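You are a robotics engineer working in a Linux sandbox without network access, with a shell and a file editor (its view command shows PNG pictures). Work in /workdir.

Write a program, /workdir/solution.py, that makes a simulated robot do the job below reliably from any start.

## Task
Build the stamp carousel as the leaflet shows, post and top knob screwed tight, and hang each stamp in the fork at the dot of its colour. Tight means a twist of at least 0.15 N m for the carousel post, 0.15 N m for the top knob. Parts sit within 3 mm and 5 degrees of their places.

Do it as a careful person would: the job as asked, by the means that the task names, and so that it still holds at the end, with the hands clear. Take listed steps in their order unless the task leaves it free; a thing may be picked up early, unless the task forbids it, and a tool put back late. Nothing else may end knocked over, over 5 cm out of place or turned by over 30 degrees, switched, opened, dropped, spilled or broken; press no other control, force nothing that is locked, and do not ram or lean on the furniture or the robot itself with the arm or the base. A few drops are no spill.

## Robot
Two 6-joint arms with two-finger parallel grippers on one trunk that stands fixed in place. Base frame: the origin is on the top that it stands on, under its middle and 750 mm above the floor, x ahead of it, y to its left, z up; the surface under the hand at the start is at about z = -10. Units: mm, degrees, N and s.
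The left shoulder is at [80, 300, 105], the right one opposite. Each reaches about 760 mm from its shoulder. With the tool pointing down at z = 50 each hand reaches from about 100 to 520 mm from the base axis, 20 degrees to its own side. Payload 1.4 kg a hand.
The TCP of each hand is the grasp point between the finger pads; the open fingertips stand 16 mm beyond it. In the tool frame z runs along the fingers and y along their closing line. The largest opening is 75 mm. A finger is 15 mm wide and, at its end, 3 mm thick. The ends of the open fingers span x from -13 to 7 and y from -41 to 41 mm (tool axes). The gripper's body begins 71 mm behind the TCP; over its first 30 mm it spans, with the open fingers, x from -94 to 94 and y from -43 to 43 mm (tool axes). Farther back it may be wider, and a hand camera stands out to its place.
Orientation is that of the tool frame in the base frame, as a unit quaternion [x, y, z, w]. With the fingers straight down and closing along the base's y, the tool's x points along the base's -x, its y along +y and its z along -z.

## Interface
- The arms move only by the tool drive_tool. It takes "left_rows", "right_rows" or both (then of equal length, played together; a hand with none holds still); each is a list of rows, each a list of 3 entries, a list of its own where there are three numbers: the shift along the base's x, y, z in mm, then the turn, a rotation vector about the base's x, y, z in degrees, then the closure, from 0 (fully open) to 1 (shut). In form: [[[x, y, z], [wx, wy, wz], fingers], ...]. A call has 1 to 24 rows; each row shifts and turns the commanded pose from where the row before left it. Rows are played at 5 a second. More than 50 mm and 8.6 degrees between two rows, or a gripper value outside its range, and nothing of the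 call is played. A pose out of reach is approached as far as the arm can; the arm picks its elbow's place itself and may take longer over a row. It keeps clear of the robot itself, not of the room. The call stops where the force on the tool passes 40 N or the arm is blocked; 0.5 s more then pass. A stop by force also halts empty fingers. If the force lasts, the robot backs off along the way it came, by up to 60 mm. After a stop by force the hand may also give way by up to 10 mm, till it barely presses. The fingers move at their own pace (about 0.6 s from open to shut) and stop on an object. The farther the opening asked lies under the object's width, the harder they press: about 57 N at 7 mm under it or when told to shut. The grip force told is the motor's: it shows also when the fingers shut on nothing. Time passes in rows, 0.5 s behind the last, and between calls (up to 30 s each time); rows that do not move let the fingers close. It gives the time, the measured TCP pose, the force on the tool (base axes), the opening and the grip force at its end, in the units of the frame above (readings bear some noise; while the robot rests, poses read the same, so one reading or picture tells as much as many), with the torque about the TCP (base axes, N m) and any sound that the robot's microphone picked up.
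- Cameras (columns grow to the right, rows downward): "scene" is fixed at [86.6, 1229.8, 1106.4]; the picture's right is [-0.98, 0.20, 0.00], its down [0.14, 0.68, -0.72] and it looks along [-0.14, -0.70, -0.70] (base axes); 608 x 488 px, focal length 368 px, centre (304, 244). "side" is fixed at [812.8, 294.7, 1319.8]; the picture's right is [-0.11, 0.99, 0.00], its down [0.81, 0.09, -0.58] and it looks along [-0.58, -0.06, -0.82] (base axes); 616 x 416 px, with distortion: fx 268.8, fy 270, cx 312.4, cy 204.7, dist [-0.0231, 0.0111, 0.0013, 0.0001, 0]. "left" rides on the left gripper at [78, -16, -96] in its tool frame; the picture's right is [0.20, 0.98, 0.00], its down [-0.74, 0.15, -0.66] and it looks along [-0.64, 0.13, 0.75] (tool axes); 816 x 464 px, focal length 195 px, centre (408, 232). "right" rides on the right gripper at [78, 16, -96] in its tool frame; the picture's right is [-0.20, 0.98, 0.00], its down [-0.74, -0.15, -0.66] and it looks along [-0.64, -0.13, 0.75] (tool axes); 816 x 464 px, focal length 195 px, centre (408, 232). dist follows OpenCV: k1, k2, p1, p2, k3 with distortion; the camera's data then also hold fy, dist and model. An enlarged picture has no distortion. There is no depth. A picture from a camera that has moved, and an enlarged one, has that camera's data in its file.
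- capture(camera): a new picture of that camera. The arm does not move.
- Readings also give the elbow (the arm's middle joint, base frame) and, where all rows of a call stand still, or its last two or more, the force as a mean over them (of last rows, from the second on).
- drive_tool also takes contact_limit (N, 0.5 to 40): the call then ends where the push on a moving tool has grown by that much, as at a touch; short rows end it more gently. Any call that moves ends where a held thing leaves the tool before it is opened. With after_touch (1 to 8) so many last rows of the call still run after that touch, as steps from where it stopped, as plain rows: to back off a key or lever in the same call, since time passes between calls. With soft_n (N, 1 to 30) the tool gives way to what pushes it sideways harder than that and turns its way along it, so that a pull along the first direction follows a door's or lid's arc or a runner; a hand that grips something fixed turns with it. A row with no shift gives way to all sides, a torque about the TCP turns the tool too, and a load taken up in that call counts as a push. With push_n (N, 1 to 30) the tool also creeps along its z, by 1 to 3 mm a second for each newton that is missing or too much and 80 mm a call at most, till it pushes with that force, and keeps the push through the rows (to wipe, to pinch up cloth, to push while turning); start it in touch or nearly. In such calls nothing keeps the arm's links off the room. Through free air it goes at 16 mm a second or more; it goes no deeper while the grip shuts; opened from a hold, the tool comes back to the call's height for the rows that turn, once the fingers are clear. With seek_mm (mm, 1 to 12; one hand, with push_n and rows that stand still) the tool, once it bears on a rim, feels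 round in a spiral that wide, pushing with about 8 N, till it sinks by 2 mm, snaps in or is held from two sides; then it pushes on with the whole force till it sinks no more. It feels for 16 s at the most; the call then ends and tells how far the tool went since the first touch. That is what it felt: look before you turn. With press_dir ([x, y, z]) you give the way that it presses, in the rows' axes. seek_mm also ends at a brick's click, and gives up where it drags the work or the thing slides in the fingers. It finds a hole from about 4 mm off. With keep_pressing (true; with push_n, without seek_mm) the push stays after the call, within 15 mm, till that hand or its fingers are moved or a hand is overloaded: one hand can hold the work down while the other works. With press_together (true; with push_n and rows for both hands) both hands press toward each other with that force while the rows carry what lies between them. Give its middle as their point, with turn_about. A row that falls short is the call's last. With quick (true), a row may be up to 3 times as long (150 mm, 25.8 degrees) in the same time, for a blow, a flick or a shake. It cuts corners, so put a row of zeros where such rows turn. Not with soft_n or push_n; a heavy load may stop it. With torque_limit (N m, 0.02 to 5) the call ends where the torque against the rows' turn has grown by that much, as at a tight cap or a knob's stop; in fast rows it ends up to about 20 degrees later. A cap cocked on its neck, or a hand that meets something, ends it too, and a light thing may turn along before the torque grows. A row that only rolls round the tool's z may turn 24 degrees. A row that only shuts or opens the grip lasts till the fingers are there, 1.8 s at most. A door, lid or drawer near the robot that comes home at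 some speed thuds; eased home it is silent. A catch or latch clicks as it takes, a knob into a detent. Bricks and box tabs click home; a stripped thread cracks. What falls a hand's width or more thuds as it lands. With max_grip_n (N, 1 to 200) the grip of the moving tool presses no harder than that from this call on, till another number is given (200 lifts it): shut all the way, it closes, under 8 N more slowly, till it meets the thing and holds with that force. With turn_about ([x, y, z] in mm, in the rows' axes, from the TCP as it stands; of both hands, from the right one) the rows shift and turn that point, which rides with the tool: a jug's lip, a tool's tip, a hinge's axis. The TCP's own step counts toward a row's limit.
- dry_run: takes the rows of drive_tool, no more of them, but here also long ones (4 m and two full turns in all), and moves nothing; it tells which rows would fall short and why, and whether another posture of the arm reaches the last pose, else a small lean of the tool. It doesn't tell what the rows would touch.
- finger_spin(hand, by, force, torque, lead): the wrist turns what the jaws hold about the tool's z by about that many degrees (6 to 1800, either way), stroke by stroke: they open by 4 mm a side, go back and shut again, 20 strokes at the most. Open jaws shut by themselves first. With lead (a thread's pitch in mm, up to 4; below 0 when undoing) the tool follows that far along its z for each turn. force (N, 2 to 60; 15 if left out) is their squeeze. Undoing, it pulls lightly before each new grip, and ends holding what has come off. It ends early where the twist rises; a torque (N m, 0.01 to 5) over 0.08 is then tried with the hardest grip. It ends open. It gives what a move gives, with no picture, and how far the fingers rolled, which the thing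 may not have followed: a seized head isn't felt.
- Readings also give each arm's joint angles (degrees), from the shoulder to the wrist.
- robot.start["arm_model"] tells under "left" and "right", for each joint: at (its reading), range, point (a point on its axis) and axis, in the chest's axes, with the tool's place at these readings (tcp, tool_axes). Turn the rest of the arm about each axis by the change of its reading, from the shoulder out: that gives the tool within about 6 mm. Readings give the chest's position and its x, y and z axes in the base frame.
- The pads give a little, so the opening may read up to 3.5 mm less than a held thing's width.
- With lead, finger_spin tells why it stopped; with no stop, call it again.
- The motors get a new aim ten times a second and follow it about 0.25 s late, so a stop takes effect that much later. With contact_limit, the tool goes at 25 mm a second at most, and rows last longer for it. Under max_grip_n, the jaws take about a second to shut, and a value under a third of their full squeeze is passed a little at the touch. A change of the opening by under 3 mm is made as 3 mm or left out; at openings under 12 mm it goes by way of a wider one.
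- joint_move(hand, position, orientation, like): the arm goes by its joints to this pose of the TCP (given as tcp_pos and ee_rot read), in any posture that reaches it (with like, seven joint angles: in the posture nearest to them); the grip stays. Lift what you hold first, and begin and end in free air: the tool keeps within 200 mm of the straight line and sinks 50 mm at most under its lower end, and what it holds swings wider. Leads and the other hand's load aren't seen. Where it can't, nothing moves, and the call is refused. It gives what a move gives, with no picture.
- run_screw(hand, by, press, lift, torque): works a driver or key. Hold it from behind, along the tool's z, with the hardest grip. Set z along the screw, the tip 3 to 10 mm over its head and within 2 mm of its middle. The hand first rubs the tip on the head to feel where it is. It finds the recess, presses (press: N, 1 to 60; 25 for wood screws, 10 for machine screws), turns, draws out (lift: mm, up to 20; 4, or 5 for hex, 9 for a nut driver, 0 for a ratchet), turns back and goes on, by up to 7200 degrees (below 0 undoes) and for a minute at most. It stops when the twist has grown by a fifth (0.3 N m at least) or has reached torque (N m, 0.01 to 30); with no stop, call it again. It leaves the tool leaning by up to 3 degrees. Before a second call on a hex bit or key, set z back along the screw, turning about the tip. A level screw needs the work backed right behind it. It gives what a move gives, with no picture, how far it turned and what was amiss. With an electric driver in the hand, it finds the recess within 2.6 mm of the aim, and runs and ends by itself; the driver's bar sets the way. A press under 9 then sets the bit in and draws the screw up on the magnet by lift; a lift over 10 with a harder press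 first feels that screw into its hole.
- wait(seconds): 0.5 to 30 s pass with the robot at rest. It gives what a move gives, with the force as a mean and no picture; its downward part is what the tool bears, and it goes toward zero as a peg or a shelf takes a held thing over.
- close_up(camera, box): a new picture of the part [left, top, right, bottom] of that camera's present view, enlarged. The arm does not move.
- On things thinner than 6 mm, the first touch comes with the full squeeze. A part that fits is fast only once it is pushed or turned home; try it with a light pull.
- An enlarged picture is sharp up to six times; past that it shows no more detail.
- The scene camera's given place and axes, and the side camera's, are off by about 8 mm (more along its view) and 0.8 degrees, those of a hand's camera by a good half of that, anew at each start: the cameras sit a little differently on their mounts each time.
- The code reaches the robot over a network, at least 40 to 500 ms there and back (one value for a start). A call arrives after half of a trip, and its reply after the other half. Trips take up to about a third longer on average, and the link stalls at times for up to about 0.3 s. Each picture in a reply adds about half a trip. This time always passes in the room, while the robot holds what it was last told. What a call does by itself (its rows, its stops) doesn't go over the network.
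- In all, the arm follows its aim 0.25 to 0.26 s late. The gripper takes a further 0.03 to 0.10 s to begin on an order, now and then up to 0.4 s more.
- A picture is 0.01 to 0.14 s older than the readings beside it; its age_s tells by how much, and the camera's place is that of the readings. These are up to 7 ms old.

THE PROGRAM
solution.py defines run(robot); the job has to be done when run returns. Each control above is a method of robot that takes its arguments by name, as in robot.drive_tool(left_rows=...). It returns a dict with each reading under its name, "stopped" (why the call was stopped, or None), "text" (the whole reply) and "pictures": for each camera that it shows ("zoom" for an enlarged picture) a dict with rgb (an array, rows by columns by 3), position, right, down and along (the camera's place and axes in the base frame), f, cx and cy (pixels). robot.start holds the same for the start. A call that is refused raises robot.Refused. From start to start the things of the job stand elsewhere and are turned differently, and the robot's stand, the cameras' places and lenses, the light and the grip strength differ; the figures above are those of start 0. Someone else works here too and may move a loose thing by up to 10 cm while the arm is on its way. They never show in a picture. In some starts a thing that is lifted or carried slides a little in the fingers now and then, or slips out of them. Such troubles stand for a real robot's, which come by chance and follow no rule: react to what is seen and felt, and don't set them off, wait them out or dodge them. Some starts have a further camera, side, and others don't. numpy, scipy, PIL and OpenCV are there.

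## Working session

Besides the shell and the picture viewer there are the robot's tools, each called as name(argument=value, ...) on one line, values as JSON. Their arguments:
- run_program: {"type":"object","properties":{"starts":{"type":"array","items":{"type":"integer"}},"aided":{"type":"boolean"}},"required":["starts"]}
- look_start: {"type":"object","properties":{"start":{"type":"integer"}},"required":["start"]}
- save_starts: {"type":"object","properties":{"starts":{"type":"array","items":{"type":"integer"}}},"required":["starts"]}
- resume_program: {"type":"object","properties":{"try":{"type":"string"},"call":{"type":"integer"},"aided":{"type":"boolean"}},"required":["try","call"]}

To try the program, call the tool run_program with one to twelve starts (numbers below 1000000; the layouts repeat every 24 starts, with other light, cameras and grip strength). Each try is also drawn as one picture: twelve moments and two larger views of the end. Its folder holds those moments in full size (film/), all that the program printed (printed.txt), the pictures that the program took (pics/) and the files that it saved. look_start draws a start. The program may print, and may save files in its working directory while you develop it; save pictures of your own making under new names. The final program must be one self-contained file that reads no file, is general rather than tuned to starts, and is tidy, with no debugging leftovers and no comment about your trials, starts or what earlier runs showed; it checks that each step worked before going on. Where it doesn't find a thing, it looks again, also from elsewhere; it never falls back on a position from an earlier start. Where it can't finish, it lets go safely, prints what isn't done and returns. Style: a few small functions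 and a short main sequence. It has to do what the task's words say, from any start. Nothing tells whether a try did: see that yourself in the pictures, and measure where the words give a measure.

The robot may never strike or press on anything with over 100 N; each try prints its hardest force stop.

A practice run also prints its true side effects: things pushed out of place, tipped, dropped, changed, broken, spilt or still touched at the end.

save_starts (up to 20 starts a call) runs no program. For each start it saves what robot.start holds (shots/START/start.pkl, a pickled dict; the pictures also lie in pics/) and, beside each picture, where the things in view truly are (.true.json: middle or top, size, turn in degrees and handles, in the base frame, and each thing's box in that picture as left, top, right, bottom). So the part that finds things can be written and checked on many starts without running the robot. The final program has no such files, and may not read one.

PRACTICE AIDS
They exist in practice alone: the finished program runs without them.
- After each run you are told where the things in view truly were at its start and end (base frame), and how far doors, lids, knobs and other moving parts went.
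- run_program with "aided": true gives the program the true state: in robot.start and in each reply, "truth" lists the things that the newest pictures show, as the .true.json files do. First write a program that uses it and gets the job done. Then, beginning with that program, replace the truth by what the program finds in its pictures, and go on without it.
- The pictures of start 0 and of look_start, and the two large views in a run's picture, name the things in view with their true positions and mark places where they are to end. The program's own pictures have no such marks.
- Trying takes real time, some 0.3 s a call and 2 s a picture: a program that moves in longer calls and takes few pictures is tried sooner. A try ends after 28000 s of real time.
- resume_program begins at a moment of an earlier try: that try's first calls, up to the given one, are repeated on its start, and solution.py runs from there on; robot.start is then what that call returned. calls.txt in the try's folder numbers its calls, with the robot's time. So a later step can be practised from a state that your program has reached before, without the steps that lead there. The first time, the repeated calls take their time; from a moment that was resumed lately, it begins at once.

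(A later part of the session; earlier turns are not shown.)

```bash
cd /workdir; cat src/10_geom.py src/15_kin.py src/20_arm.py
```

```text
"""Builds the stamp carousel and hangs the stamps, guided by the hand cameras.

Poses are 4x4 matrices in a frame like the base frame, but with the desk top at z = 0.
A part's own frame has its origin in the middle of its underside and z along its axis.
Lengths are in mm and angles in degrees.
"""
import copy
from collections import Counter
from contextlib import suppress
from functools import cached_property
from itertools import islice, product
from operator import itemgetter

import cv2
import numpy as np
from scipy import ndimage
from scipy.optimize import least_squares
from scipy.spatial.transform import Rotation

EX, EY, EZ = AXES = np.eye(3)


class Trouble(Exception):
    """A step did not work out."""


class NoWay(Trouble):
    """A move was not begun, since it could not be planned."""


# ---------------------------------------------------------------- geometry

def norm(v):
    return np.sqrt(np.einsum("...i,...i", v, v))


def unit(v):
    return v / (norm(v)[..., None] + 1e-12)


def pose(position=(0, 0, 0), turn=(0, 0, 0)):
    """Poses from positions and rotation vectors."""
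    position, turn = np.broadcast_arrays(position, turn)
    matrices = Rotation.from_rotvec(np.radians(turn).reshape(-1, 3)).as_matrix()
    T = np.zeros(turn.shape[:-1] + (4, 4))
    T[..., :3, :3], T[..., :3, 3], T[..., 3, 3] = matrices.reshape(turn.shape + (3,)), position, 1
    return T


def turned(axis, angle, position=(0, 0, 0)):
    return pose(position, np.multiply.outer(angle, axis))


def lifted(T, height):
    return pose(np.multiply.outer(height, EZ)) @ T


def inv(T):
    return np.linalg.inv(T)


def apply(T, points):
    return np.asarray(points) @ T[:3, :3].T + T[:3, 3]


def nudged(T, twist):
    """T shifted by twist[:3] and turned about its own origin by twist[3:]."""
    out = pose(turn=twist[..., 3:]) @ T
    out[..., :3, 3] = T[..., :3, 3] + twist[..., :3]
    return out


def twist_between(A, B):
    turn = Rotation.from_matrix((B @ inv(A))[..., :3, :3]).as_rotvec(degrees=True)
    return np.concatenate([B[..., :3, 3] - A[..., :3, 3], turn], -1)


def aligned(T, axis=EZ):
    """T with its z turned onto an axis the short way."""
    cross = np.cross(T[:3, 2], axis)
    angle = np.degrees(np.arctan2(norm(cross), T[:3, 2] @ axis))
    return nudged(T, np.r_[0, 0, 0, angle * unit(cross + 1e-9 * T[:3, 0])])


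def tipped(T, angle):
    """T as it is, and tipped to eight sides."""
    return nudged(T, np.c_[np.zeros((9, 3)), np.r_[[0 * EZ], angle * heading(45 * np.arange(8))]])


def lean(T):
    return np.degrees(np.arccos(np.clip(T[..., 2, 2], -1, 1)))


def heading(angle):
    a = np.radians(angle)
    return np.stack([np.cos(a), np.sin(a), 0 * a], -1)


def bearing(v):
    return np.degrees(np.arctan2(v[..., 1], v[..., 0]))


def grid(*axes):
    return np.stack(np.meshgrid(*axes, indexing="ij"), -1).reshape(-1, len(axes)).astype(float)


def segments(corners, step):
    """Points along a polyline, with its direction at each."""
    corners = np.asarray(corners, float)
    points, along = [], []
    for a, b in zip(corners, corners[1:]):
        n = max(1, int(norm(b - a) / step))
        points.append(a + np.outer((np.arange(n) + .5) / n, b - a))
        along.append(np.tile(unit(b - a), (n, 1)))
    return np.vstack(points), np.vstack(along)


def circle(centre, radius, step):
    angles = np.linspace(0, 360, max(12, int(6.3 * radius / step)), endpoint=False)
    return centre + radius * heading(angles), heading(angles + 90)


def joined(edges):
    return tuple(np.vstack(column) for column in zip(*edges))


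# ---------------------------------------------------------------- kinematics

JOINTS = [((0, 0, 0), EZ), ((20, 0, 0), EY), ((0, 0, 264), EY),
          ((245, 0, 60), EY), ((74, 0, 0), EZ), ((0, 0, 0), EX)]
FLANGE = pose((166.3, 0, -44), (0, 90, 0))
LOWEST = np.array([-140, -80, -58, -85, -85, -116])
HIGHEST = np.array([140, 110, 82, 86, 85, 116])
MASSES = [(0, (0, 0, 0)), (1.3, (0, 0, 132)), (1, (122, 0, 30)),
          (.45, (74, 0, 0)), (.9, (56, 0, 0)), (.2, (86, 0, -44))]


def links(q):
    """The poses of the six links and of the tool, from the shoulder's mount."""
    T, frames = np.eye(4), []
    for angle, (offset, axis) in zip(np.moveaxis(q, -1, 0), JOINTS):
        T = T @ turned(axis, angle, offset)
        frames.append(T)
    return frames + [T @ FLANGE]


def joints(T):
    """The angles that give a tool pose; the elbow comes out straight where it is too far."""
    W = T @ inv(FLANGE)
    wrist = W[..., :3, 3]
    swing = bearing(wrist)
    R = turned(EZ, -swing) @ W
    pitch = np.arctan2(-R[..., 2, 0], R[..., 0, 0])
    yaw = np.arcsin(np.clip(R[..., 1, 0], -1, 1))
    roll = np.arctan2(-R[..., 1, 2], R[..., 1, 1])
    out = norm(wrist[..., :2]) - 20 - 74 * np.cos(pitch)
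    up = wrist[..., 2] + 74 * np.sin(pitch)
    upper, fore = 264, np.hypot(245, 60)
    bend = np.arccos(np.clip((out ** 2 + up ** 2 - upper ** 2 - fore ** 2) / (2 * upper * fore), -1, 1))
    shoulder = np.arctan2(out, up) - np.arctan2(fore * np.sin(bend), upper + fore * np.cos(bend))
    elbow = bend - np.arctan2(245, 60)
    angles = np.radians(swing), shoulder, elbow, pitch - shoulder - elbow, yaw, roll
    return np.degrees(np.stack(angles, -1))


def slack(q):
    return np.minimum(q - LOWEST, HIGHEST - q).min(-1)


def torques(frames, point, force, carried_by=6):
    """The joints' torques (N m) under a force at a point."""
    moments = [(np.cross(point - T[..., :3, 3], force) * (T[..., :3, :3] @ axis)).sum(-1)
               for T, (_, axis) in zip(frames, JOINTS)]
    return np.stack(moments, -1) / 1000 * (np.arange(6) < carried_by)


def weight(q):
    frames = links(q)
    return sum(torques(frames, frames[i][..., :3, :] @ (*centre, 1), -9.81 * mass * EZ, i + 1)
               for i, (mass, centre) in enumerate(MASSES) if mass)


# ---------------------------------------------------------------- arms

# An arm's calibration, by rows: joint offsets, sag per N m, play, mount twist, camera twist.
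USUAL = np.array([[0, 0, 0, -1, 0, 0], [0, .04, .06, .22, .85, 0], [.15, 0, 0, .1, .15, .3],
                  [0, 0, 5, 0, -.8, 0], [0, 0, 0, 0, 0, 0]])
SPREAD = np.array([[.7, .7, .7, 2.5, 2.5, 2.5], [0, .04, .08, .3, .5, 0], [.07, .03, .03, .07, .1, .2],
                   [3, 3, 6, .5, .5, .1], [4, 4, 4, .5, .5, .5]])
CAMERAS = {"left": pose((77.9, -16.6, -96.8), (-34.32, -27.94, 74.72)),
           "right": pose((78.7, 17.3, -96.9), (-29.5, -36.24, 96.83))}
STIFFNESS = np.radians([80, 80, 80, 10, 10, 10])
ROCKING = np.outer(np.r_[np.repeat(1.9 * (-.9) ** np.arange(11), 2), 0, 0], (-1, -1, 1, -1, 1, -1))
WIDE_OPEN = 75


class Arm:
    """Moves an arm by its true joint angles, q, making up for its errors and its friction."""

    def __init__(self, robot, name, commands):
        self.robot, self.name = robot, name
        self.commands = commands  # the commanded poses of both arms, since a stop of either resets both
        self.nominal_mount = pose((60, 300 if name == "left" else -300, 105))
        self.calibration, self.play, self.load = USUAL.copy(), np.zeros(6), None
        self.bias, self.balance = np.zeros(6), np.ones(3)
        self.motors = self.aim = self.reading(robot.start)
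        self.gap = self.opening = robot.start[name + "_finger_gap"]
        self.ready, self.twist = False, 0
        self.berth, self.haven, self.shunned = self.q, self.tool, []

    @property
    def mount(self):
        return nudged(self.nominal_mount, self.calibration[3])

    @property
    def camera(self):
        return nudged(CAMERAS[self.name], self.calibration[4])

    @property
    def q(self):
        return self.motors + self.error(self.motors, self.play)

    @property
    def tool(self):
        return self.tool_at(self.motors, self.play)

    def error(self, motors, play):
        offset, sag, backlash = self.calibration[:3]
        return offset + sag * weight(motors) - backlash * play

    def tool_at(self, motors, play):
        return self.mount @ links(motors + self.error(motors, play))[-1]

    def solve(self, T):
        return joints(inv(self.mount) @ T)

    def slack(self, q):
        return slack(q - self.calibration[0])

    def aversion(self, q):
        """About how many setbacks there were with the arm near these angles."""
        return sum(np.exp(-(norm(q - angles) / 35) ** 2) for angles in self.shunned)

    def lead(self, q, sense, press=0):
        """How far each motor's aim must lead for the joint to move up (sense 1) or down (-1), pressing down (N)."""
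        frames, carried = links(q), self.load.newtons if self.load else 0
        load = torques(frames, frames[-1][..., :3, 3], (press - carried) * EZ)
        band = [.4, .31, .34, .6, .7, .75] + abs(weight(q) + load) * [0, .115, .125, .65, .72, 0]
        return sense * band + self.bias - (.03 * weight(q) + load) / STIFFNESS

    def reading(self, reply):
        turn = Rotation.from_quat(reply[self.name + "_ee_rot"]).as_rotvec(degrees=True)
        return joints(inv(self.nominal_mount) @ pose(reply[self.name + "_tcp_pos"], turn))

    def take(self, reply):
        motors = self.reading(reply)
        self.play = np.clip(self.play + 4 * np.sign(self.aim - motors) * abs(motors - self.motors), -1, 1)
        self.motors, self.gap = motors, reply[self.name + "_finger_gap"]
        self.twist = reply[self.name + "_wrist_torque"][2]
        if self.load:
            self.load.T = self.tool @ self.load.in_hand

    def present_aim(self):
        """The motors' aim. Where the commanded pose is not known, it is first set to where the arm is."""
        if self.name not in self.commands:
            self.aim = np.clip(self.motors, LOWEST - 1, HIGHEST + 1)
            T = self.commands[self.name] = self.nominal_mount @ links(self.aim)[-1]
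            like = self.robot.wait(seconds=.5)[self.name + "_joint angles"]
            with suppress(self.robot.Refused):
                self.take(self.robot.joint_move(hand=self.name, position=T[:3, 3].tolist(), like=like,
                                                orientation=Rotation.from_matrix(T[:3, :3]).as_quat().tolist()))
        return self.aim

    def row(self, aim):
        """The row that leads to an aim, rounded as the robot rounds it so that no error adds up."""
        command = self.commands[self.name]
        step = twist_between(command, self.nominal_mount @ links(aim)[-1])
        shift, turn = step[:3].round(1), step[3:].round(2)
        self.aim, self.commands[self.name] = aim, nudged(command, np.r_[shift, turn])
        return [shift.tolist(), turn.tolist(), float(np.clip(1 - self.opening / WIDE_OPEN, 0, 1))]

    def drive(self, aims, **options):
        """Plays motor aims, one to a row."""
        self.present_aim()
        for first in range(0, len(aims), 24):
            rows = [self.row(aim) for aim in aims[first:first + 24]]
            try:
                reply = self.robot.drive_tool(**{self.name + "_rows": rows}, **options)
                self.take(reply)
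                if reply["stopped"] or "out of reach" in reply["text"]:
                    raise Trouble(reply["stopped"] or "out of reach")
            except (Trouble, self.robot.Refused):
                self.commands.clear()
                raise

    def paced(self, aims, pace):
        """Evenly spaced aims along a chain of them, then a short rest."""
        aims = resampled(np.vstack([self.present_aim(), aims]), 8 * len(aims))
        T = links(aims)[-1]
        steps = twist_between(T[:-1], T[1:])
        way = np.r_[0, np.cumsum(np.maximum(norm(steps[:, :3]) / 45, norm(steps[:, 3:]) / 8) + 1e-6)]
        return np.vstack([resampled(aims, int(way[-1] / pace) + 1, way)[1:]] + 4 * [aims[-1]])

    def aims(self, q, sense, press=0):
        if self.slack(q).min() < -6:
            raise Trouble("out of reach")
        return np.clip(q - self.error(q, sense) + self.lead(q, sense, press), LOWEST - 1.8, HIGHEST + 1.8)

    def follow(self, path, pace=1., press=0, **options):
        sense = np.zeros((len(path) + 1, 6))
        for i, step in enumerate(np.diff(np.vstack([self.q, path]), axis=0)):
            sense[i + 1] = np.clip(sense[i] + step / .15, -1, 1)
        self.drive(self.paced(self.aims(path, sense[1:], press), pace), **options)

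    def through(self, poses, pace=.25, **options):
        self.follow(self.solve(poses), pace, **options)

    def line(self, goal, pace=.25):
        self.through(nudged(self.tool, np.outer(np.linspace(0, 1, 13)[1:], twist_between(self.tool, goal))), pace)

    def rock(self, goal):
        """Eases the tool onto a nearby pose with small fading swings, which cancel the friction."""
        self.drive(self.aims(self.solve(goal), ROCKING), quick=True)
        self.play = np.zeros(6)

    def settle(self, goal, tolerance=1.5):
        """Brings the tool to a pose in free air."""
        if norm(twist_between(self.tool, goal)) > 6:
            self.line(goal)
        misses = []
        while not misses or misses[-1] > tolerance + (len(misses) / 5) ** 2:
            if len(misses) > 2 and min(misses[-3:]) > 8:
                raise Trouble("the hand is blocked")
            self.rock(goal)
            self.bias += (self.aim - self.motors - self.lead(self.q, 0)).clip(-1, 1) / (2.2 + len(misses))
            misses.append(norm(twist_between(self.tool, goal)))

    def grip(self, opening, force=200):
        self.opening = opening
        self.drive(3 * [self.present_aim()], max_grip_n=force)

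    def pinches(self, part):
        return -4 < self.gap - part.width < 2


def resampled(path, steps, way=None):
    way = np.arange(len(path)) if way is None else way
    return np.stack([np.interp(np.linspace(0, way[-1], steps + 1), way, column) for column in path.T], -1)
```

```bash
cd /workdir; cat src/25_parts.py src/40_plan.py
```

```text
# ---------------------------------------------------------------- shapes

# The dots, anticlockwise round the wheel, as they look where its grey is 130.
COLOURS = {"red": (140, 43, 39), "blue": (40, 57, 116), "green": (42, 92, 54), "yellow": (175, 137, 34),
           "purple": (88, 51, 107), "white": (185, 180, 166), "orange": (170, 81, 35), "black": (40, 38, 37)}
BOARD = 8
PROPPED = pose(turn=20 * heading(np.arange(42, 139, 24)))


class Body:
    """A solid with a pose T. Subclasses give its bounds, edges and distance."""
    T, rgb, leeway, give = None, None, 1, 0

    def hides(self, points, eye):
        start = apply(inv(self.T), points)
        ray = apply(inv(self.T), eye) - start + 1e-9
        walls = (self.bounds[:, None] - start) / ray
        near, far = walls.min(0).max(1).clip(0), walls.max(0).min(1).clip(max=1)
        crossing = far > near
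        depths = np.linspace(near[crossing], far[crossing], 40)
        crossing[crossing] = self.holds(start[crossing] + depths[..., None] * ray[crossing]).any(0)
        return crossing

    def holds(self, points):
        return self.distance(points) < -.15

    def room(self, places):
        return self.distance(apply(inv(self.T), places))


class Box(Body):
    def __init__(self, low, high, T=None):
        self.bounds, self.T = np.array([low, high], float), T

    def distance(self, points):
        beyond = np.maximum(self.bounds[0] - points, points - self.bounds[1])
        return norm(beyond.clip(0)) + beyond.max(-1).clip(max=0)

    def edges(self, eye, step):
        corners = grid(*self.bounds.T)
        return [segments(corners[[i, i | bit]], step) for i in range(8) for bit in (1, 2, 4) if not i & bit]


class Board(Box):
    """A flat top, which the fingertips may come nearer to than to other things."""
    leeway = 4

    def __init__(self, width, length, T=None):
        super().__init__((-width / 2, -length / 2, -900), (width / 2, length / 2, 0), T)

    def edges(self, eye, step):
        return [segments(grid(*self.bounds.T)[[1, 3, 7, 5, 1]], step)]

    def beside(self, places):
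        """How far places lie outside its outline; below zero within it."""
        return self.room(places - 400 * EZ)


class Leaflet(Box):
    """A card on a light stand, which a finger may brush. Its z points out of the print."""
    give = 6

    def __init__(self, T):
        super().__init__((-210, 0, -400), (210, 297, 0), T)

    edges = Board.edges


class Balls(Body):
    def __init__(self, centres, radii):
        self.centres, self.radii, self.T = centres, radii, np.eye(4)
        self.bounds = np.array([centres.min(0) - radii.max(), centres.max(0) + radii.max()])

    def distance(self, points):
        return np.min([norm(points - centre) - r for centre, r in zip(self.centres, self.radii)], 0)


class Group(Body):
    """Parts that move as one with the first of them."""

    def __init__(self, parts):
        self.first, self.bounds = parts[0], parts[0].bounds
        self.places = {part: inv(self.T) @ part.T for part in parts}

    @property
    def T(self):
        return self.first.T

    @T.setter
    def T(self, T):
        for part, place in self.places.items():
            part.T = T @ place

    def hides(self, points, eye):
        return np.any([part.hides(points, eye) for part in self.places], 0)

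    def edges(self, eye, step):
        return [(apply(place, points), along @ place[:3, :3].T) for part, place in self.places.items()
                for points, along in part.edges(apply(inv(place), eye), step)]


class Part(Body):
    """A turned part: a profile of (radius, height), where it is pinched, and the tilts it may rest at."""

    def __init__(self, name, profile, bore=0, pinch=0, newtons=.2, rgb=None, rests=()):
        self.name, self.profile, self.bore, self.pinch = name, np.array(profile, float), bore, pinch
        self.rgb, self.rests = rgb, turned(EX, [0, *rests])
        self.radius, self.height = self.profile.max(0)
        self.width = 2 * np.interp(pinch, *self.profile.T[::-1])
        self.bounds = np.array([[-self.radius, -self.radius, 0], [self.radius, self.radius, self.height]])
        steps = zip(self.profile, self.profile[1:])
        self.bands = [(a, b) for a, b in steps if b[1] - a[1] > max(3, abs(b[0] - a[0]))]
        self.newtons, self.in_hand, self.lost_at, self.mounted, self.done = newtons, None, None, False, False

    @property
    def middle(self):
        return apply(self.T, self.height / 2 * EZ)

    def lose(self):
        if self.T is not None:
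            self.T, self.lost_at, self.mounted, self.done = None, self.middle * (1, 1, 0), False, False

    @cached_property
    def outline(self):
        return np.unique(joined(Part.edges(self, 99 * EX, 20) + self.edges(99 * EX, 20))[0], axis=0)

    @cached_property
    def core(self):
        """Points that show the part's colour from any side."""
        heights = np.linspace(self.profile[0, 1], self.height, 12)[1:-1]
        radii = .7 * np.interp(heights, *self.profile.T[::-1])
        return np.vstack([z * EZ + r * heading(np.arange(0, 360, 600 / r)) for z, r in zip(heights, radii)])

    def distance(self, points):
        out, up = norm(points[..., :2]), points[..., 2]
        beyond = [(out - max(a[0], b[0]), np.maximum(a[1] - up, up - b[1])) for a, b in self.bands]
        return np.min([np.hypot(r.clip(0), z.clip(0)) + np.maximum(r, z).clip(max=0) for r, z in beyond], 0)

    def holds(self, points):
        out, up = norm(points[..., :2]), points[..., 2]
        wall = np.minimum(*(np.interp(up + d, *self.profile.T[::-1], 0, 0) for d in (-.15, .15)))
        return (out < wall - .15) & (out >= 1.04 * self.bore)

    def edges(self, eye, step):
        rims = [p for p in self.profile if p[0]] + [(self.bore, z) for z in (0, self.height) if self.bore]
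        found = [circle(z * EZ, r, step) for r, z in rims]
        for (r0, z0), (r1, z1) in self.bands:
            facing = (r0 + (r1 - r0) * (eye[2] - z0) / (z1 - z0)) / (norm(eye[:2]) + 1e-9)
            if r1 and abs(facing) < 1:
                for side in heading(bearing(eye) + np.degrees(np.arccos(facing)) * np.array([-1, 1])):
                    found.append(segments([r0 * side + z0 * EZ, r1 * side + z1 * EZ], step))
        return found


class Stamp(Part):
    CHIN, block = 45.5, Box((-20, -10, 3), (20, 10, 17.2))

    def __init__(self, colour):
        handle = [(7.35, 17.2), (4.5, 22), (4.5, self.CHIN), (11.5, self.CHIN), (11.5, 57.6), (0, 60)]
        super().__init__(colour + " stamp", handle, pinch=56, rgb=COLOURS[colour], rests=(78, 88, 97))
        self.colour, self.radius = colour, 23
        self.rests = np.vstack([self.rests, turned(EY, [84, 93, 102, 111]), PROPPED])
        self.bounds[:, 0], self.head = (-20, 20), Part(self.name, handle[3:], rgb=self.rgb)

    def distance(self, points):
        return np.minimum(super().distance(points), self.block.distance(points))

    def holds(self, points):
        return super().holds(points) | self.block.holds(points)

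    def edges(self, eye, step):
        return super().edges(eye, step) + self.block.edges(eye, step)


class Wheel(Part):
    """Fork k points along 45 k degrees; COLOURS lists the dots in that order."""
    PLATE, DOT_RING, SLOT_END, SLOT_HALF = 4, 43, 62.8, 5.28

    def __init__(self):
        super().__init__("wheel", [(89.3, 0), (89.3, 4), (13.95, 4), (13.95, 18.85)], bore=4.2, pinch=13, newtons=2.3)

    def holds(self, points):
        across = heading((bearing(points) + 22.5) % 45 - 22.5) * norm(points[..., :2])[..., None]
        return super().holds(points) & ((across[..., 0] < self.SLOT_END) | (abs(across[..., 1]) > self.SLOT_HALF))

    def edges(self, eye, step):
        found = [circle(self.height * EZ, r, step) for r in (self.bore, self.width / 2)]
        rim = self.radius * heading(np.linspace(6, 39, 5))
        slot = np.array([(self.SLOT_END, self.SLOT_HALF, 0), (82.5, self.SLOT_HALF, 0)])
        points, along = joined([circle(self.DOT_RING * EX, 7.9, step), segments(rim - self.PLATE * EZ, step),
                                segments(np.vstack([slot[::-1] * (1, -1, 1), slot, rim]), step)])
        return found + [(apply(T, points + self.PLATE * EZ), apply(T, along)) for T in turned(EZ, 45 * np.arange(8))]


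def make_parts():
    post = [(13.1, 0), (13.1, 14), (8, 17), (8, 52), (4, 52), (4, 91.9), (2.9, 91.9), (2.9, 100.5), (2, 101.3)]
    knob = [(8.9, 0), (8.9, 12), (15.3, 12), (15, 22.2), (0, 25)]
    parts = [Part("foot", [(60, .3), (60, 12), (3, 16), (3, 26.9), (2.1, 27.8)]),
             Part("post", post, pinch=38, newtons=1.3, rgb=(92, 90, 85), rests=(91, 97)),
             Part("collar", [(12, 0), (12, 11)], bore=4.3, pinch=7.5, rgb=(95, 74, 27), rests=(32, 90)),
             Wheel(),
             Part("spacer", [(11, 0), (11, 9.4)], bore=4.3, pinch=7, rgb=(180, 174, 163), rests=(32, 90)),
             Part("knob", knob, pinch=17, rgb=(45, 44, 44), rests=(25, 62, 90, 170)),
             *map(Stamp, COLOURS)]
    return {part.name: part for part in parts}


# ---------------------------------------------------------------- planning

TILTS = np.array([-90, -70, -55, -40, -25, -12, 0, 8, 16, 24, 32, 40, 48, 55, 62, 70, 80, 90, 105, 120,
                  132, 140, 148, 165, 180])
TURNS = np.arange(0, 360, 15)
LINK_BALLS = [(1, (0, 0, 150), 40), (1, (0, 0, 205), 40), (2, (0, 0, 0), 52), (2, (60, 0, 55), 42),
              (2, (120, 0, 60), 38), (2, (180, 0, 60), 38), (3, (0, 0, 0), 45), (3, (60, 0, 35), 45),
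              (3, (74, 0, 68), 40), (4, (0, 0, 0), 42), (5, (45, 0, 0), 40), (6, (45, 0, -118), 20)]


class Cell:
    """The robot's arms and what is known of the things round them."""

    def __init__(self, robot):
        commands = {}
        self.arms = [Arm(robot, "left", commands), Arm(robot, "right", commands)]
        self.parts, self.handled, self.upset = make_parts(), None, False
        self.foot, self.wheel = self.parts["foot"], self.parts["wheel"]
        self.desk, self.boards, self.pegs, self.walls = Board(4000, 4000, np.eye(4)), [], [], []
        self.fixtures = [pillar([(60, 0), (60, 100)], np.eye(4)),
                         pillar([(34, 0), (34, 150), (50, 150), (50, 800)], turned(EY, -18, 85 * EZ))]
        for T in pose([(60, 300, 0), (60, -300, 0)]):
            self.fixtures += [Box((-48, -120, 0), (48, 120, 76), T),
                              pillar([(74, 0), (74, 152), (55, 152), (55, 175)], T)]

    def bodies(self, *without):
        placed = [part for part in self.parts.values() if part.T is not None and part not in without]
        return placed + self.fixtures + self.walls + self.boards + [self.desk]

    def stack(self, *kinds):
        return [part for part in self.parts.values() if part.mounted and type(part) in kinds]

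    def loose(self):
        return [part for part in self.parts.values() if not part.mounted and part.T is not None]

    def missing(self):
        return [part for part in self.parts.values() if part.T is None]

    def other(self, arm):
        return self.arms[arm is self.arms[0]]


def pillar(profile, T):
    body = Part("pillar", profile)
    body.T = T
    return body


def hand_balls(arm, gap):
    balls = [(*arm.camera[:3, 3] + (10, 0, -11), 23)]
    balls += [(x, y, -84, 18) for x in (-78, -44, -10) for y in (-36, 0, 36)]
    balls += [(x, side * (gap / 2 + 20), -70, 13) for x in (-85, -58, -30, -5) for side in (-1, 1)]
    for z in (14.5, 9, 2, -7, -18, -33, -52):
        back, front, thick = (np.interp(-z, -FINGER[:, 0], column) for column in FINGER.T[1:])
        balls += [(x, side * (gap + thick) / 2, z, thick / 2) for side in (-1, 1)
                  for x in np.linspace(back + .7 * thick, front - thick / 2, 4)]
    return np.array(balls)


def arm_balls(arm, q, gap=None, load=None):
    """Centres and radii of balls that fill the arm, for each row of angles; finer if given a gap."""
    frames = [arm.mount @ T for T in links(q)]
    centres = np.stack([frames[link][..., :3, :] @ (*at, 1) for link, at, _ in LINK_BALLS], -2)
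    radii = np.array([r for _, _, r in LINK_BALLS], float)
    balls = np.array([(-44, 0, -70, 80), (-10, 0, -15, 55)]) if gap is None else hand_balls(arm, gap)
    if load:
        balls = np.vstack([balls, np.insert(apply(load.in_hand, load.outline[::2]), 3, 1, 1)])
    carried = np.insert(balls[:, :3], 3, 1, 1) @ frames[6][..., :3, :].swapaxes(-1, -2)
    return np.concatenate([centres, carried], -2), np.r_[radii, balls[:, 3]]


def berthed(arm, margin):
    centres, radii = arm_balls(arm, arm.berth)
    return Balls(centres, np.maximum(radii, 45) + margin)


def clearance(cell, arm, q, gap, bodies, travelling=False):
    """The least distance, up to 25 mm, from the arm to the bodies and the other arm, for each row of angles."""
    centres, radii = arm_balls(arm, q, gap, travelling and arm.load)
    room, radii = np.full(centres.shape[:-1], 25.), np.broadcast_to(radii, centres.shape[:-1])
    for body in bodies + [berthed(cell.other(arm), 20)]:
        local = apply(inv(body.T), centres)
        near = norm(local - local.clip(*body.bounds)) < radii + 25
        if near.any():
            distance = body.distance(local[near]) - radii[near]
            room[near] = np.minimum(room[near], distance if travelling else body.leeway * distance + body.give)
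    return room.min(-1)


def detours(arm, goal):
    """Paths to the goal angles that rise ever higher and draw in ever more."""
    lifts = grid((0, 10, 22, 45), (0, 15, 35)) @ [(0, 0, -1, 1, 0, 0), (0, -1, 1, 0, 0, 0)]
    for inward in (0, .5, 1):
        for first, second in sorted(((a, b) for a in lifts for b in lifts), key=lambda ab: np.abs(ab).sum()):
            up, over = np.clip([arm.q + first, goal + second], LOWEST, HIGHEST + arm.calibration[0].clip(max=0))
            corners = np.array([arm.q, up, inward * arm.berth + (1 - inward) * (up + over) / 2, over, goal])
            yield resampled(corners, 48, np.r_[0, np.cumsum(norm(np.diff(corners, axis=0)) + 1e-6)])[1:]


def travel(cell, arm, goal):
    """Takes the arm to the goal angles by the shortest detour that keeps clear."""
    best, other = (np.inf, None), cell.other(arm)
    if abs(other.q - other.berth).max() > 8 and goal is not arm.berth:
        travel(cell, other, other.berth)
    gap, bodies = max(arm.gap, arm.opening), cell.bodies(arm.load)
    ends = np.minimum(clearance(cell, arm, np.array([arm.q, goal]), gap, bodies, True) - 2, 14)
    needed = np.interp(np.arange(48), [0, 9, 38, 47], [ends[0], 14, 14, ends[1]])
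    for path in detours(arm, goal):
        lack = (needed - clearance(cell, arm, path, gap, bodies, True)).max()
        if lack < best[0] - .5 or lack <= 0:
            best = lack, path
        if lack <= 0:
            break
    if best[0] > 10:
        raise NoWay("no free way for the arm")
    arm.bias, arm.haven = arm.bias / 2, None
    arm.follow(best[1], .8 if arm.load else 1.)
    arm.haven = arm.tool


def viewpoints(cell, place):
    """Brings an arm to look down at a place, from a new side each time."""
    swing, slant, roll, skew = grid(TURNS[::2], (10, 25, 40, 55), TURNS[::3], (-35, 0, 35)).T
    back = np.maximum(150, (165 - place[2]) / np.cos(np.radians(slant)))
    tools = turned(EZ, swing, place) @ turned(EY, 180 - slant) @ lifted(turned(EZ, roll), -back) @ turned(EX, skew)
    q = np.array([arm.solve(tools) for arm in cell.arms])
    eyes = np.array([(tools @ arm.camera)[:, :3, 3] for arm in cell.arms])
    sides, screens = unit(eyes - place), [body for body in cell.bodies() if not isinstance(body, Board)]
    costs = 8 * abs(sides[..., 2] - .76) + back / 150 + abs(skew) / 100
    for arm, angles, eye, cost in zip(cell.arms, q, eyes, costs):
        cost += norm(angles - arm.q) / 200 + norm(place - arm.mount[:3, 3]) / 100 + arm.aversion(angles)
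        for near in place + 15 * heading(TURNS[::6]):
            cost += 2 * np.any([body.hides(eye, near) for body in screens], 0)
        cramped = clearance(cell, arm, angles, None, cell.bodies(), True) < 14
        cost[cramped | (arm.slack(angles) < 3) | (tools[:, 2, 2] > -.5) | (not arm.ready)] = np.inf
    for _ in range(min(12, np.isfinite(costs).sum())):
        best = np.unravel_index(costs.argmin(), costs.shape)
        with suppress(NoWay):
            travel(cell, cell.arms[best[0]], q[best])
            yield cell.arms[best[0]]
        costs += 3 * (unit(sides[..., :2]) @ unit(sides[best][:2])) ** 2
        costs[best] = np.inf


def grasp(part, tilt, turn):
    """The tool's pose in a part's frame, tilted about the closing line and turned about the part's axis."""
    cos, sin = np.cos(np.radians(tilt)), abs(np.sin(np.radians(tilt)))
    overlap = 6 - 2 * sin ** 2
    height = part.pinch + overlap * cos - np.where(cos < 0, -.35, 1) * (6 - 5.7 * sin)
    return turned(EZ, turn) @ lifted(turned(EY, 180 - tilt), height) @ lifted(np.eye(4), overlap - 16)


def backed(hold, part):
    """A grasp drawn back till the fingers are clear of the part."""
    beyond = (part.height - part.pinch) * hold[..., 2, 2] ** 2 + 14 * hold[..., 2, 0] ** 2
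    return hold @ lifted(np.eye(4), -22 - beyond)


def grasp_costs(cell, part, way, shape=None):
    """How awkward each arm, tilt and turn of the grasp is for a part that rests at way[0] and moves along way."""
    grasps, ghost = grasp(part, TILTS[:, None], TURNS), copy.copy(part)
    for top in cell.bodies():
        if isinstance(top, (Board, Leaflet)) or top is cell.foot:
            way = pose(top.T[:3, 2] * max(0, -top.room(apply(way[0], part.outline)).min())) @ way
    tools = np.array([T @ grasps for T in way] + [way[0] @ backed(grasps, part)])
    costs, ghost.T = [], way[0]
    for arm in cell.arms:
        q = arm.solve(tools)
        spare, room = arm.slack(q).min(0), np.zeros(grasps.shape[:2])
        usable = (spare > 0) & (np.ptp(q[..., 5], axis=0) < 90) & (tools[0, ..., 2, 2] < -.3) & arm.ready
        if usable.any():
            opened = clearance(cell, arm, q[[0, -1]][:, usable], part.width + 12, cell.bodies(part) + [shape or ghost])
            holding = clearance(cell, arm, q[:-1, usable], part.width, cell.bodies(part))
            room[usable] = np.vstack([opened, holding]).min(0)
        strain = (TILTS[:, None] / 25) ** 2 + norm(q[0, ..., 4:] / (40, 120)) ** 2 + 8 * arm.aversion(q[0])
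        costs.append(np.where(room > 1.5, strain + 25 / room.clip(1) + 12 / (spare.clip(0) + 1.5), np.inf))
    return np.array(costs)


def clockwise_room(usable):
    """For each grasp, the degrees that it can turn on clockwise."""
    ahead = np.cumprod([np.roll(usable, k, -1) for k in range(len(TURNS))], 0)
    return (ahead.sum(0) - 1) * TURNS[1]


def pairings(taking, leaving):
    """The costs of carrying a part, by the spin about its axis that it is left with, arm, tilt and turn."""
    return np.array([taking + np.roll(leaving, -spin, -1) for spin in range(len(TURNS))])


def cheapest(cell, *options):
    """Of options, each the costs of pairings and a pose, the cheapest: its pose as spun, arm, tilt and turn."""
    options = [option for option in options if option[0].min() < np.inf]
    if not options:
        raise NoWay("no grasp within reach")
    costs, T = min(options, key=lambda option: option[0].min())
    spin, arm, tilt, turn = np.unravel_index(costs.argmin(), costs.shape)
    return T @ turned(EZ, TURNS[spin]), cell.arms[arm], TILTS[tilt], TURNS[turn]


def lifting(T):
    return [T, lifted(T, 28)]


def open_room(cell, places, part):
    """How far places on the desk are from all that stands or hangs near them, but for one part."""
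    things = [body for body in cell.bodies(part) + cell.pegs if not isinstance(body, Board)]
    return np.min([body.room(places + z * EZ) for z in (5, 45, 80) for body in things], 0)


def free_spots(cell, part, radius):
    """Level places in the open, well apart from each other; the handiest for a part first."""
    places, foot = grid(np.arange(90, 600, 15), np.arange(-520, 560, 15), [0]), cell.foot.T[:3, 3]
    outside, *rims = (board.beside(places) for board in [cell.desk] + cell.boards)
    places[:, 2] = BOARD * (np.min(rims, 0) < 0)
    room = open_room(cell, places, part)
    cramped = np.min([norm(places - foot)] + [norm((places - arm.mount[:3, 3])[:, :2]) for arm in cell.arms], 0) < 170
    costs = norm(places - foot) + norm(places - part.middle) / 2 - 3 * room.clip(max=radius + 60) + 300 * cramped
    costs[np.min([room - 16, *np.abs(rims) - 6, -outside - 70], 0) < radius] = np.inf
    while np.isfinite(costs.min()):
        place = places[costs.argmin()]
        costs[norm(places - place) < 55] = np.inf
        yield pose(place)


def laid(part, T, spot):
    """A part's pose when it is turned like T and rests with its middle over a spot."""
    lowest = apply(T, part.outline)[:, 2].min()
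    return spot @ pose(-np.r_[apply(T, part.height / 2 * EZ)[:2], lowest]) @ T
```

```bash
cd /workdir; cat src/60_skills.py src/70_build.py
```

```text
# ---------------------------------------------------------------- handling

CARRYING_GRIP = 40
SHUT = 1
END_ON = abs(TILTS + 40) < 20  # grasps in which the camera looks along the part's axis and cannot judge its lean


def close_view(arm, part):
    return View(arm, part.middle, max(2 * part.radius, part.height) + 28)


def spins(part, angles):
    return turned(EZ, [0] if type(part) is Part else angles)


def refit(cell, arm, part):
    """Looks closely at a resting part and corrects its pose."""
    view, others, ghost = close_view(arm, part), cell.bodies(part), copy.copy(part)
    stages = [([part.T], 8), (part.T @ spins(part, np.arange(-18, 19, 6)), 16)]
    if track(ghost, view, stages, (5, 5, 2, 3, 3, 8), others) < .38:
        raise Trouble(f"the {part.name} is not where it was")
    if isinstance(part, Stamp) and label_vote(view, ghost, ghost.T) < -.2:
        raise Trouble(f"the {part.name} faces the other way")
    part.T = ghost.T
    if lean(part.T) < min(4, 150 / part.radius):
        part.T = aligned(part.T)
        fit(part, [view], (3, 3, 1, .3, .3, 4), others, 1)


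def refit_stack(cell, arm):
    """Corrects the pose of what is built so far. The wheel may have spun, or tipped toward its stamps."""
    stand, wheel = Group(cell.stack(Part)), cell.wheel
    if wheel.mounted:
        group, view = Group(cell.stack(Wheel, Stamp)), View(arm, wheel.middle, 200)
        tilt, others = 3 if isinstance(cell.handled, Stamp) else .25, cell.loose() + cell.stack(Part)
        stages = [([wheel.T], 3), (np.vstack(tipped(aligned(wheel.T), tilt)[:, None] @ spins(wheel, [-3, 0, 3])), 4),
                  (wheel.T @ spins(wheel, np.arange(-15, 16, 3)), 10)]
    else:
        group, view = stand, View(arm, cell.stack(Part)[:2][-1].middle, 140)
        tilt, others, stages = .25, cell.loose(), [([stand.T], 8), ([stand.T], 16)]
    before = group.T
    if track(group, view, stages, (4, 4, 2, tilt, tilt, 3 if wheel.mounted else .01), others) < .35:
        group.T = before
        raise Trouble("the carousel is not where it was")
    if wheel.mounted:
        stand.T = pose(wheel.T[:3, 3] - before[:3, 3]) @ stand.T


def measure_load(cell, arm):
    """Looks at how the held part sits in the fingers, where it may have slid, swung or spun.

    A stamp's spin shows only in its block, and is left alone while the wheel hides that."""
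    part, view = arm.load, close_view(arm, arm.load)
    block = apply(part.T, grid(range(-18, 19, 6), (-8, 0, 8), (5, 17)))
    spin = .3 if isinstance(part, Stamp) and cell.wheel.hides(block, view.eye).mean() > .45 else 6
    swings = view.tool @ turned(EY, np.arange(-16, 17, 4), 10 * EZ) @ pose(-10 * EZ) @ part.in_hand
    spun = spins(part, spin * np.linspace(-2, 2, 7))
    stages = [(poses, 8) for poses in ([part.T], part.T @ spun, np.vstack(swings[:, None] @ spun))]
    pads = view.tool @ turned(EX, 90)
    share = track(part, view, stages, (2, 2, .5, spin / 3, spin, 5), cell.stack(Wheel, Stamp), pads, (-1, 0, 1))
    if share < .3 or not arm.pinches(part):
        raise Trouble(f"the {part.name} has slipped")
    part.in_hand = inv(view.tool) @ part.T


def reach_for(cell, arm, part, hold):
    """Brings the open fingers round a part. Gives the hold, which does not follow the roll of a lying part."""
    cell.handled, arm.opening, expected = part, part.width + 16, part.T
    travel(cell, arm, arm.solve(part.T @ backed(hold, part)))
    if part.mounted:
        refit_stack(cell, arm)
    else:
        refit(cell, arm, part)
    if lean(part.T) > 60:
        hold = turned(EZ, bearing((inv(part.T) @ expected)[:3, 0])) @ hold
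    arm.settle(part.T @ backed(hold, part), 2.5)
    arm.line(part.T @ hold @ pose(-3 * EZ))
    arm.settle(part.T @ hold, 2.2)
    return hold


def pinch(arm, part, force):
    arm.grip(0, force)
    if not arm.pinches(part):
        raise Trouble(f"missed the {part.name}")


def clasp(cell, arm, part, hold):
    hold = reach_for(cell, arm, part, hold)
    offset = apply(inv(part.T @ hold), arm.tool[:3, 3])
    pinch(arm, part, CARRYING_GRIP)
    arm.load, part.in_hand, part.mounted = part, inv(hold @ pose(offset * (1, 0, 1))), False


def pick(cell, arm, part, hold):
    clasp(cell, arm, part, hold)
    arm.line(lifting(arm.tool)[-1])
    measure_load(cell, arm)


def hover(arm, T, tolerance=2):
    """Brings the held part to a nearby pose."""
    arm.settle(T @ inv(arm.load.in_hand), tolerance)


def touch_down(arm, goal):
    """Eases the tool down toward a pose till it bears on something. Gives the height that is left."""
    before, left = np.inf, arm.tool[2, 3] - goal[2, 3]
    while -4 < left < before - 3:
        arm.rock(lifted(goal, left - 7))
        before, left = left, arm.tool[2, 3] - goal[2, 3]
    return left


def lower(arm, T, margin=2.7):
    """Lowers the held part, hopping round in a spiral while it is caught. Tells whether it rests at the pose."""
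    goal = T @ inv(arm.load.in_hand)
    left = touch_down(arm, goal)
    for hop in range(1, 14):
        if left < margin:
            break
        aside = pose(hop ** .5 * heading(137.5 * hop)) @ goal
        arm.rock(lifted(aside, left + 2))
        left = touch_down(arm, aside)
    return -1.5 * margin < left < margin


def release(arm, part):
    arm.load = None
    arm.grip(part.width + 12)
    arm.haven = part.T @ backed(inv(part.T) @ arm.tool, part)
    arm.line(arm.haven)


def put_down(cell, arm, T):
    part = arm.load
    travel(cell, arm, arm.solve(lifting(T)[-1] @ inv(part.in_hand)))
    with suppress(Trouble):
        measure_load(cell, arm)
    hover(arm, lifted(T, 7), 3)
    lower(arm, T)
    part.T = T
    release(arm, part)
    refit(cell, arm, part)


def aside_options(cell, part, leaving):
    """Poses on free spots, standing or lying, with the costs of taking a part there and on to the grasps of leaving."""
    taking, lying = grasp_costs(cell, part, lifting(part.T)), lean(part.T) > 60
    attitudes = [part.T, turned(EX, 106)] if lean(part.T) > 130 else [part.T]
    spots = free_spots(cell, part, max(part.radius, lying * part.height / 2))
    for rank, spot in enumerate(islice(spots, 12 if taking.min() < np.inf else 0)):
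        upright = grasp_costs(cell, part, lifting(spot))
        onward = pairings(upright, upright if leaving is None else leaving).min((1, 2, 3), keepdims=True).clip(max=99)
        onward = onward[-np.arange(len(TURNS))] if isinstance(part, Stamp) and leaving is not None else onward.min()
        yield pairings(taking, upright) + onward + rank / 2, spot
        for attitude in attitudes if lying and rank < 4 else []:
            for T in laid(part, attitude, spot @ turned(EZ, TURNS[::3])):
                there = grasp_costs(cell, part, lifting(T))
                rest = min((pairings(there, upright) + onward).min(), 110 + lean(T)) + rank / 2
                yield pairings(taking, there)[:1 if isinstance(part, Stamp) else None] + rest, T


def drag_options(cell, shape, lump):
    """Short ways from the ends and the middle of a shape toward the open, with the costs of moving it along them.

    What is pinched is raised over the boards' edges; what is pushed has to keep off them."""
    ground, pushed = apply(shape.T, shape.outline)[:, 2].min(), lump.radius == SHUT
    spine = apply(shape.T, np.outer(np.linspace(.05, 1, 7), shape.height * EZ)) * (1, 1, 0) + ground * EZ
    for start, step in product(spine[1::2], 25 * heading(TURNS[::2])):
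        places = start + np.outer(range(4), step + EZ)
        kerbs = [board.beside(places) for board in cell.boards if pushed and ground < BOARD / 2]
        room = np.min([open_room(cell, places, lump), -cell.desk.beside(places) - 60, *kerbs], 0)
        if room.min() < min(room[0], shape.height / 2):
            continue
        swept = open_room(cell, np.linspace(spine, spine + 3 * step, 7), lump)
        snags = np.mean(swept.min(0) < np.minimum(swept[0] - 1, shape.radius))
        stretch = min(abs(norm(places[-1] - arm.mount[:3, 3]) - 350) for arm in cell.arms if arm.ready)
        rims = np.array([board.beside(spine + 3 * step) for board in cell.boards])
        if pushed:
            places -= step
        else:
            places = places[[0, 0, 1, 2, 3, 3]] + np.outer([0, 1, 1, 1, 1, 0], (BOARD + 3) * EZ)
            places[-1, 2] = 3 + BOARD * (rims.min() < shape.radius)
        awkward = 300 * snags + stretch / 8 - min(room[-1], 90) - min(abs(rims).min(), shape.radius)
        yield grasp_costs(cell, lump, pose(places), shape)[None] + awkward, pose(places)


def drag_out(cell, part):
    """Moves a part that cannot be grasped as it rests: drags it by any hold, or else pushes it with shut fingers."""
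    shape = copy.copy(part)
    part.lose()
    for radius in (14, 22, 31, SHUT):
        lump = Part(part.name, [(radius, 0), (radius, 20)], pinch=9)
        with suppress(NoWay):
            way, arm, tilt, turn = cheapest(cell, *drag_options(cell, shape, lump))
            hold, arm.opening = grasp(lump, tilt, turn), lump.width + 12
            travel(cell, arm, arm.solve(way[0] @ backed(hold, lump)))
            with suppress(Trouble):
                expected = shape.middle
                refit(cell, arm, shape)
                way = pose(shape.middle - expected) @ way
            arm.settle(way[0] @ hold, 2.5)
            arm.grip(0, 15)
            arm.through(way[1:] @ hold, .15)
            lump.T, part.lost_at = way[-1], way[-1, :3, 3]
            return release(arm, lump)


def set_aside(cell, part, leaving=None):
    """Stands a part on a free spot, fit for the grasps of leaving; or at least lays it there more handily."""
    try:
        T, arm, tilt, turn = cheapest(cell, *aside_options(cell, part, leaving))
    except NoWay:
        if part is not cell.wheel:
            drag_out(cell, part)
        raise
    pick(cell, arm, part, grasp(part, tilt, turn))
    put_down(cell, arm, T)


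def clear_round(cell, point, radius, *staying):
    for part in cell.loose():
        if part not in staying and norm((part.middle - point)[:2]) < radius + part.radius:
            set_aside(cell, part)


def sight_stack(cell, arm, tool):
    """Looks at the stack from the very pose that the hand will have when its load hides it."""
    travel(cell, arm, arm.solve(tool))
    arm.settle(tool, 4)
    refit_stack(cell, arm)


def fetch(cell, part, way):
    """Carries a part to the far end of its way, changing grasp or arm if it must. Gives the arm and the spin."""
    for relays in range(4):
        leaving = grasp_costs(cell, part, way)
        if np.isinf(leaving.min()):
            break
        if part.name not in ("post", "wheel"):
            leaving[:, END_ON] += 25
        costs = pairings(grasp_costs(cell, part, lifting(part.T)), leaving)[:1 if isinstance(part, Stamp) else None]
        if costs.min() < 24 + 20 * relays:
            spin, arm, tilt, turn = cheapest(cell, (costs, np.eye(4)))
            if part is cell.wheel:
                sight_stack(cell, arm, way[-1] @ spin @ grasp(part, tilt, turn))
            pick(cell, arm, part, grasp(part, tilt, turn))
            travel(cell, arm, arm.solve(way[-1] @ spin @ inv(part.in_hand)))
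            return arm, spin
        set_aside(cell, part, leaving)
    raise Trouble(f"no way to bring the {part.name} to its place")


# ---------------------------------------------------------------- assembly

SEATS = {"post": 16, "collar": 68, "wheel": 79, "spacer": 98, "knob": 108}
THREADS = {"post": 4, "knob": 5}
TIGHT, AT_STOP = .15, .36
TIGHTENING_TURN = 36
FORK, FORK_APPROACH, SLOT_PLAY = 67.8, 112, .8


def feel_tip(arm, T):
    """Rests the held part on a tip, to either side of its bore. Gives how far over the pose it then stands."""
    heights = []
    for aside in T @ inv(arm.load.in_hand) @ pose([5.5 * EY, -5.5 * EY]):
        arm.rock(lifted(aside, 9))
        heights.append(touch_down(arm, aside))
        arm.rock(lifted(aside, heights[-1] + 5))
    return max(heights)


def slip_over(arm, T, overlap):
    """Lowers the held part over a tip; by touch where it sinks too little to tell by eye."""
    if overlap < 5:
        T = lifted(T, feel_tip(arm, T) - overlap)
        hover(arm, lifted(T, overlap + 3))
    return lower(arm, T, min(5.5, overlap / 2))


def stack_on(cell, part):
    """Puts a part over the stud or the post."""
    foot, seat = cell.foot, SEATS[part.name] + THREADS.get(part.name, 0)
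    tip = max(apply(below.T, below.height * EZ)[2] for below in cell.stack(Part)) - foot.T[2, 3]
    if not cell.wheel.mounted:
        clear_round(cell, foot.middle, cell.wheel.radius + 10, part, cell.parts["collar"], cell.wheel)
    arm, spin = fetch(cell, part, foot.T @ lifted(np.eye(4), [seat, tip + 22]))
    for above in (18, 6, 6, 6):
        measure_load(cell, arm)
        hover(arm, foot.T @ lifted(spin, tip + above))
        if part is not cell.wheel:
            refit_stack(cell, arm)
        if above < 10 and slip_over(arm, foot.T @ lifted(spin, seat), tip - seat - 1):
            break
    else:
        raise Trouble(f"the {part.name} does not go down")
    part.T, part.mounted = foot.T @ lifted(spin, seat), True
    release(arm, part)
    return arm


def arc(part, hold, start, end):
    """The tool's poses while it turns a part clockwise from one angle to another."""
    angles = np.linspace(start, end, 25)[1:]
    return part.T @ lifted(turned(EZ, -angles), -angles / 150) @ hold


def tighten(arm, part, hold, start, rubbing):
    """Turns on in small steps, pressing down so that the foot stays put. Gives the twists and the angle reached."""
    twists = []
    pinch(arm, part, 200)
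    for end in start + np.arange(4, TIGHTENING_TURN + 1, 4):
        arm.through(arc(part, hold, end - 4, end), press=10)
        twists.append(arm.twist - rubbing)
        if not .07 < max(twists) < AT_STOP:
            break
    arm.follow(arm.q[None], .25)
    return twists, end


def screw(cell, part):
    """Spins a part down with a light grip, which slips at the seat, then tightens it with a firm one."""
    proud = np.clip(part.T[2, 3] - seat(cell, part)[2, 3], 0, THREADS[part.name])
    costs = grasp_costs(cell, part, [lifted(part.T, -proud), part.T])
    room = clockwise_room(costs < max(14, costs.min() + 8)).clip(max=195)
    costs = np.where(room >= 75, costs / 4 - room / 15, np.inf)
    sweep, (_, arm, tilt, turn) = room.flat[costs.argmin()], cheapest(cell, (costs[None], part.T))
    hold, rubbing, tight_steps = grasp(part, tilt, turn), [], 0
    reach_for(cell, arm, part, hold)
    for _ in range(0, 360 * (THREADS[part.name] + 4), sweep - TIGHTENING_TURN):
        end = sweep - TIGHTENING_TURN * (proud - sweep / 360 < .5)
        pinch(arm, part, max(8, 200 / part.width))
        arm.through(arc(part, hold, 0, end), 1)
        rubbing.append(arm.twist)
        if end < sweep:
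            twists, end = tighten(arm, part, hold, end, np.clip(np.median(rubbing), .1, .15))
            tight_steps += sum(twist > TIGHT for twist in twists)
            if tight_steps >= 8 or max(twists) >= AT_STOP:
                print(f"The {part.name} is tightened with {max(twists):.2f} N m.")
                part.T = seat(cell, part)
                release(arm, part)
                return arm
        arm.grip(part.width + 14)
        sunk = min(proud, end / 360)
        part.T, proud = lifted(part.T, -sunk), proud - sunk
        arm.through(arc(part, hold, end, 0), 2, quick=True)
        arm.rock(part.T @ hold)
    raise Trouble(f"the {part.name} does not tighten")


def fork(cell, stamp, out=FORK, above=0):
    """A stamp's pose at the fork of its colour, label outward."""
    facing = cell.wheel.T @ turned(EZ, 45 * list(COLOURS).index(stamp.colour))
    return facing @ turned(EZ, 90, (out, 0, Wheel.PLATE - Stamp.CHIN + above))


def steer(cell, arm, out, above, tolerance):
    """Brings the held stamp, by eye, to a place before its fork or in it.

    In the fork the wheel hides most of the stamp, but the neck must then lie within the slot's play."""
    stamp, chin = arm.load, pose(Stamp.CHIN * EZ)
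    for _ in range(3):
        hover(arm, fork(cell, stamp, out, above))
        refit_stack(cell, arm)
        if out > cell.wheel.radius:
            measure_load(cell, arm)
        else:
            aside = (inv(fork(cell, stamp)) @ stamp.T @ chin)[0, 3]
            stamp.T = stamp.T @ pose((np.clip(aside, -SLOT_PLAY, SLOT_PLAY) - aside) * EX)
            stamp.in_hand = inv(arm.tool) @ stamp.T
        miss = twist_between(stamp.T @ chin, fork(cell, stamp, out, above) @ chin)
        if norm(miss * (1, 1, .4, .2, .2, .6)) < tolerance:
            break


def hang(cell, stamp):
    """Slides a stamp into its fork; one that hangs there badly is first drawn out."""
    way = [fork(cell, stamp), fork(cell, stamp, FORK_APPROACH, 10)]
    clear_round(cell, way[1][:3, 3], stamp.radius + 8, stamp)
    if stamp.mounted:
        _, arm, tilt, turn = cheapest(cell, (grasp_costs(cell, stamp, way)[None], stamp.T))
        clasp(cell, arm, stamp, grasp(stamp, tilt, turn))
        arm.haven = way[1] @ inv(stamp.in_hand)
        hover(arm, lifted(stamp.T, 8), 3)
    else:
        arm, _ = fetch(cell, stamp, way)
    steer(cell, arm, 102, 10, 2.5)
    steer(cell, arm, FORK + 2, 8, 4)
    steer(cell, arm, FORK, .5, 1.5)
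    stamp.T, stamp.mounted = fork(cell, stamp), True
    release(arm, stamp)
    return arm


def seat(cell, part):
    return fork(cell, part) if isinstance(part, Stamp) else cell.foot.T @ pose(SEATS[part.name] * EZ)


def check_seat(cell, arm, part):
    """Looks whether a part is at its place on the carousel. Tells whether it sits well there."""
    place, shown = seat(cell, part), copy.copy(getattr(part, "head", part))
    others = [body for body in cell.stack(Part, Stamp) if body is not part]
    poses = [place, fork(cell, part, FORK + 12)] if isinstance(part, Stamp) else [place]
    view = View(arm, apply(place, shown.core.mean(0)), np.ptp(shown.core) + 40)
    share = track(shown, view, [(poses, 6)], (3, 3, .3, .3, .3, .1), others)
    good = norm((shown.T - place)[:3, 3]) < 2.2
    if share + search(shown, [view], [shown.T], 0, 1, others) < 1.05:
        part.lose()
    else:
        part.T, part.mounted = place if good else shown.T, True
    return part.mounted and good


def install(cell, part):
    """Puts a part in its place, screws it tight if it has a thread, and checks how it sits."""
    arm = None
    if isinstance(part, Stamp):
        arm = None if part.done else hang(cell, part)
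    elif not part.mounted:
        arm = stack_on(cell, part)
    if part.name in THREADS:
        arm = screw(cell, part)
    if arm:
        refit_stack(cell, arm)
        if part is not cell.wheel and not check_seat(cell, arm, part):
            raise Trouble(f"the {part.name} does not sit right")
    part.done = True
```

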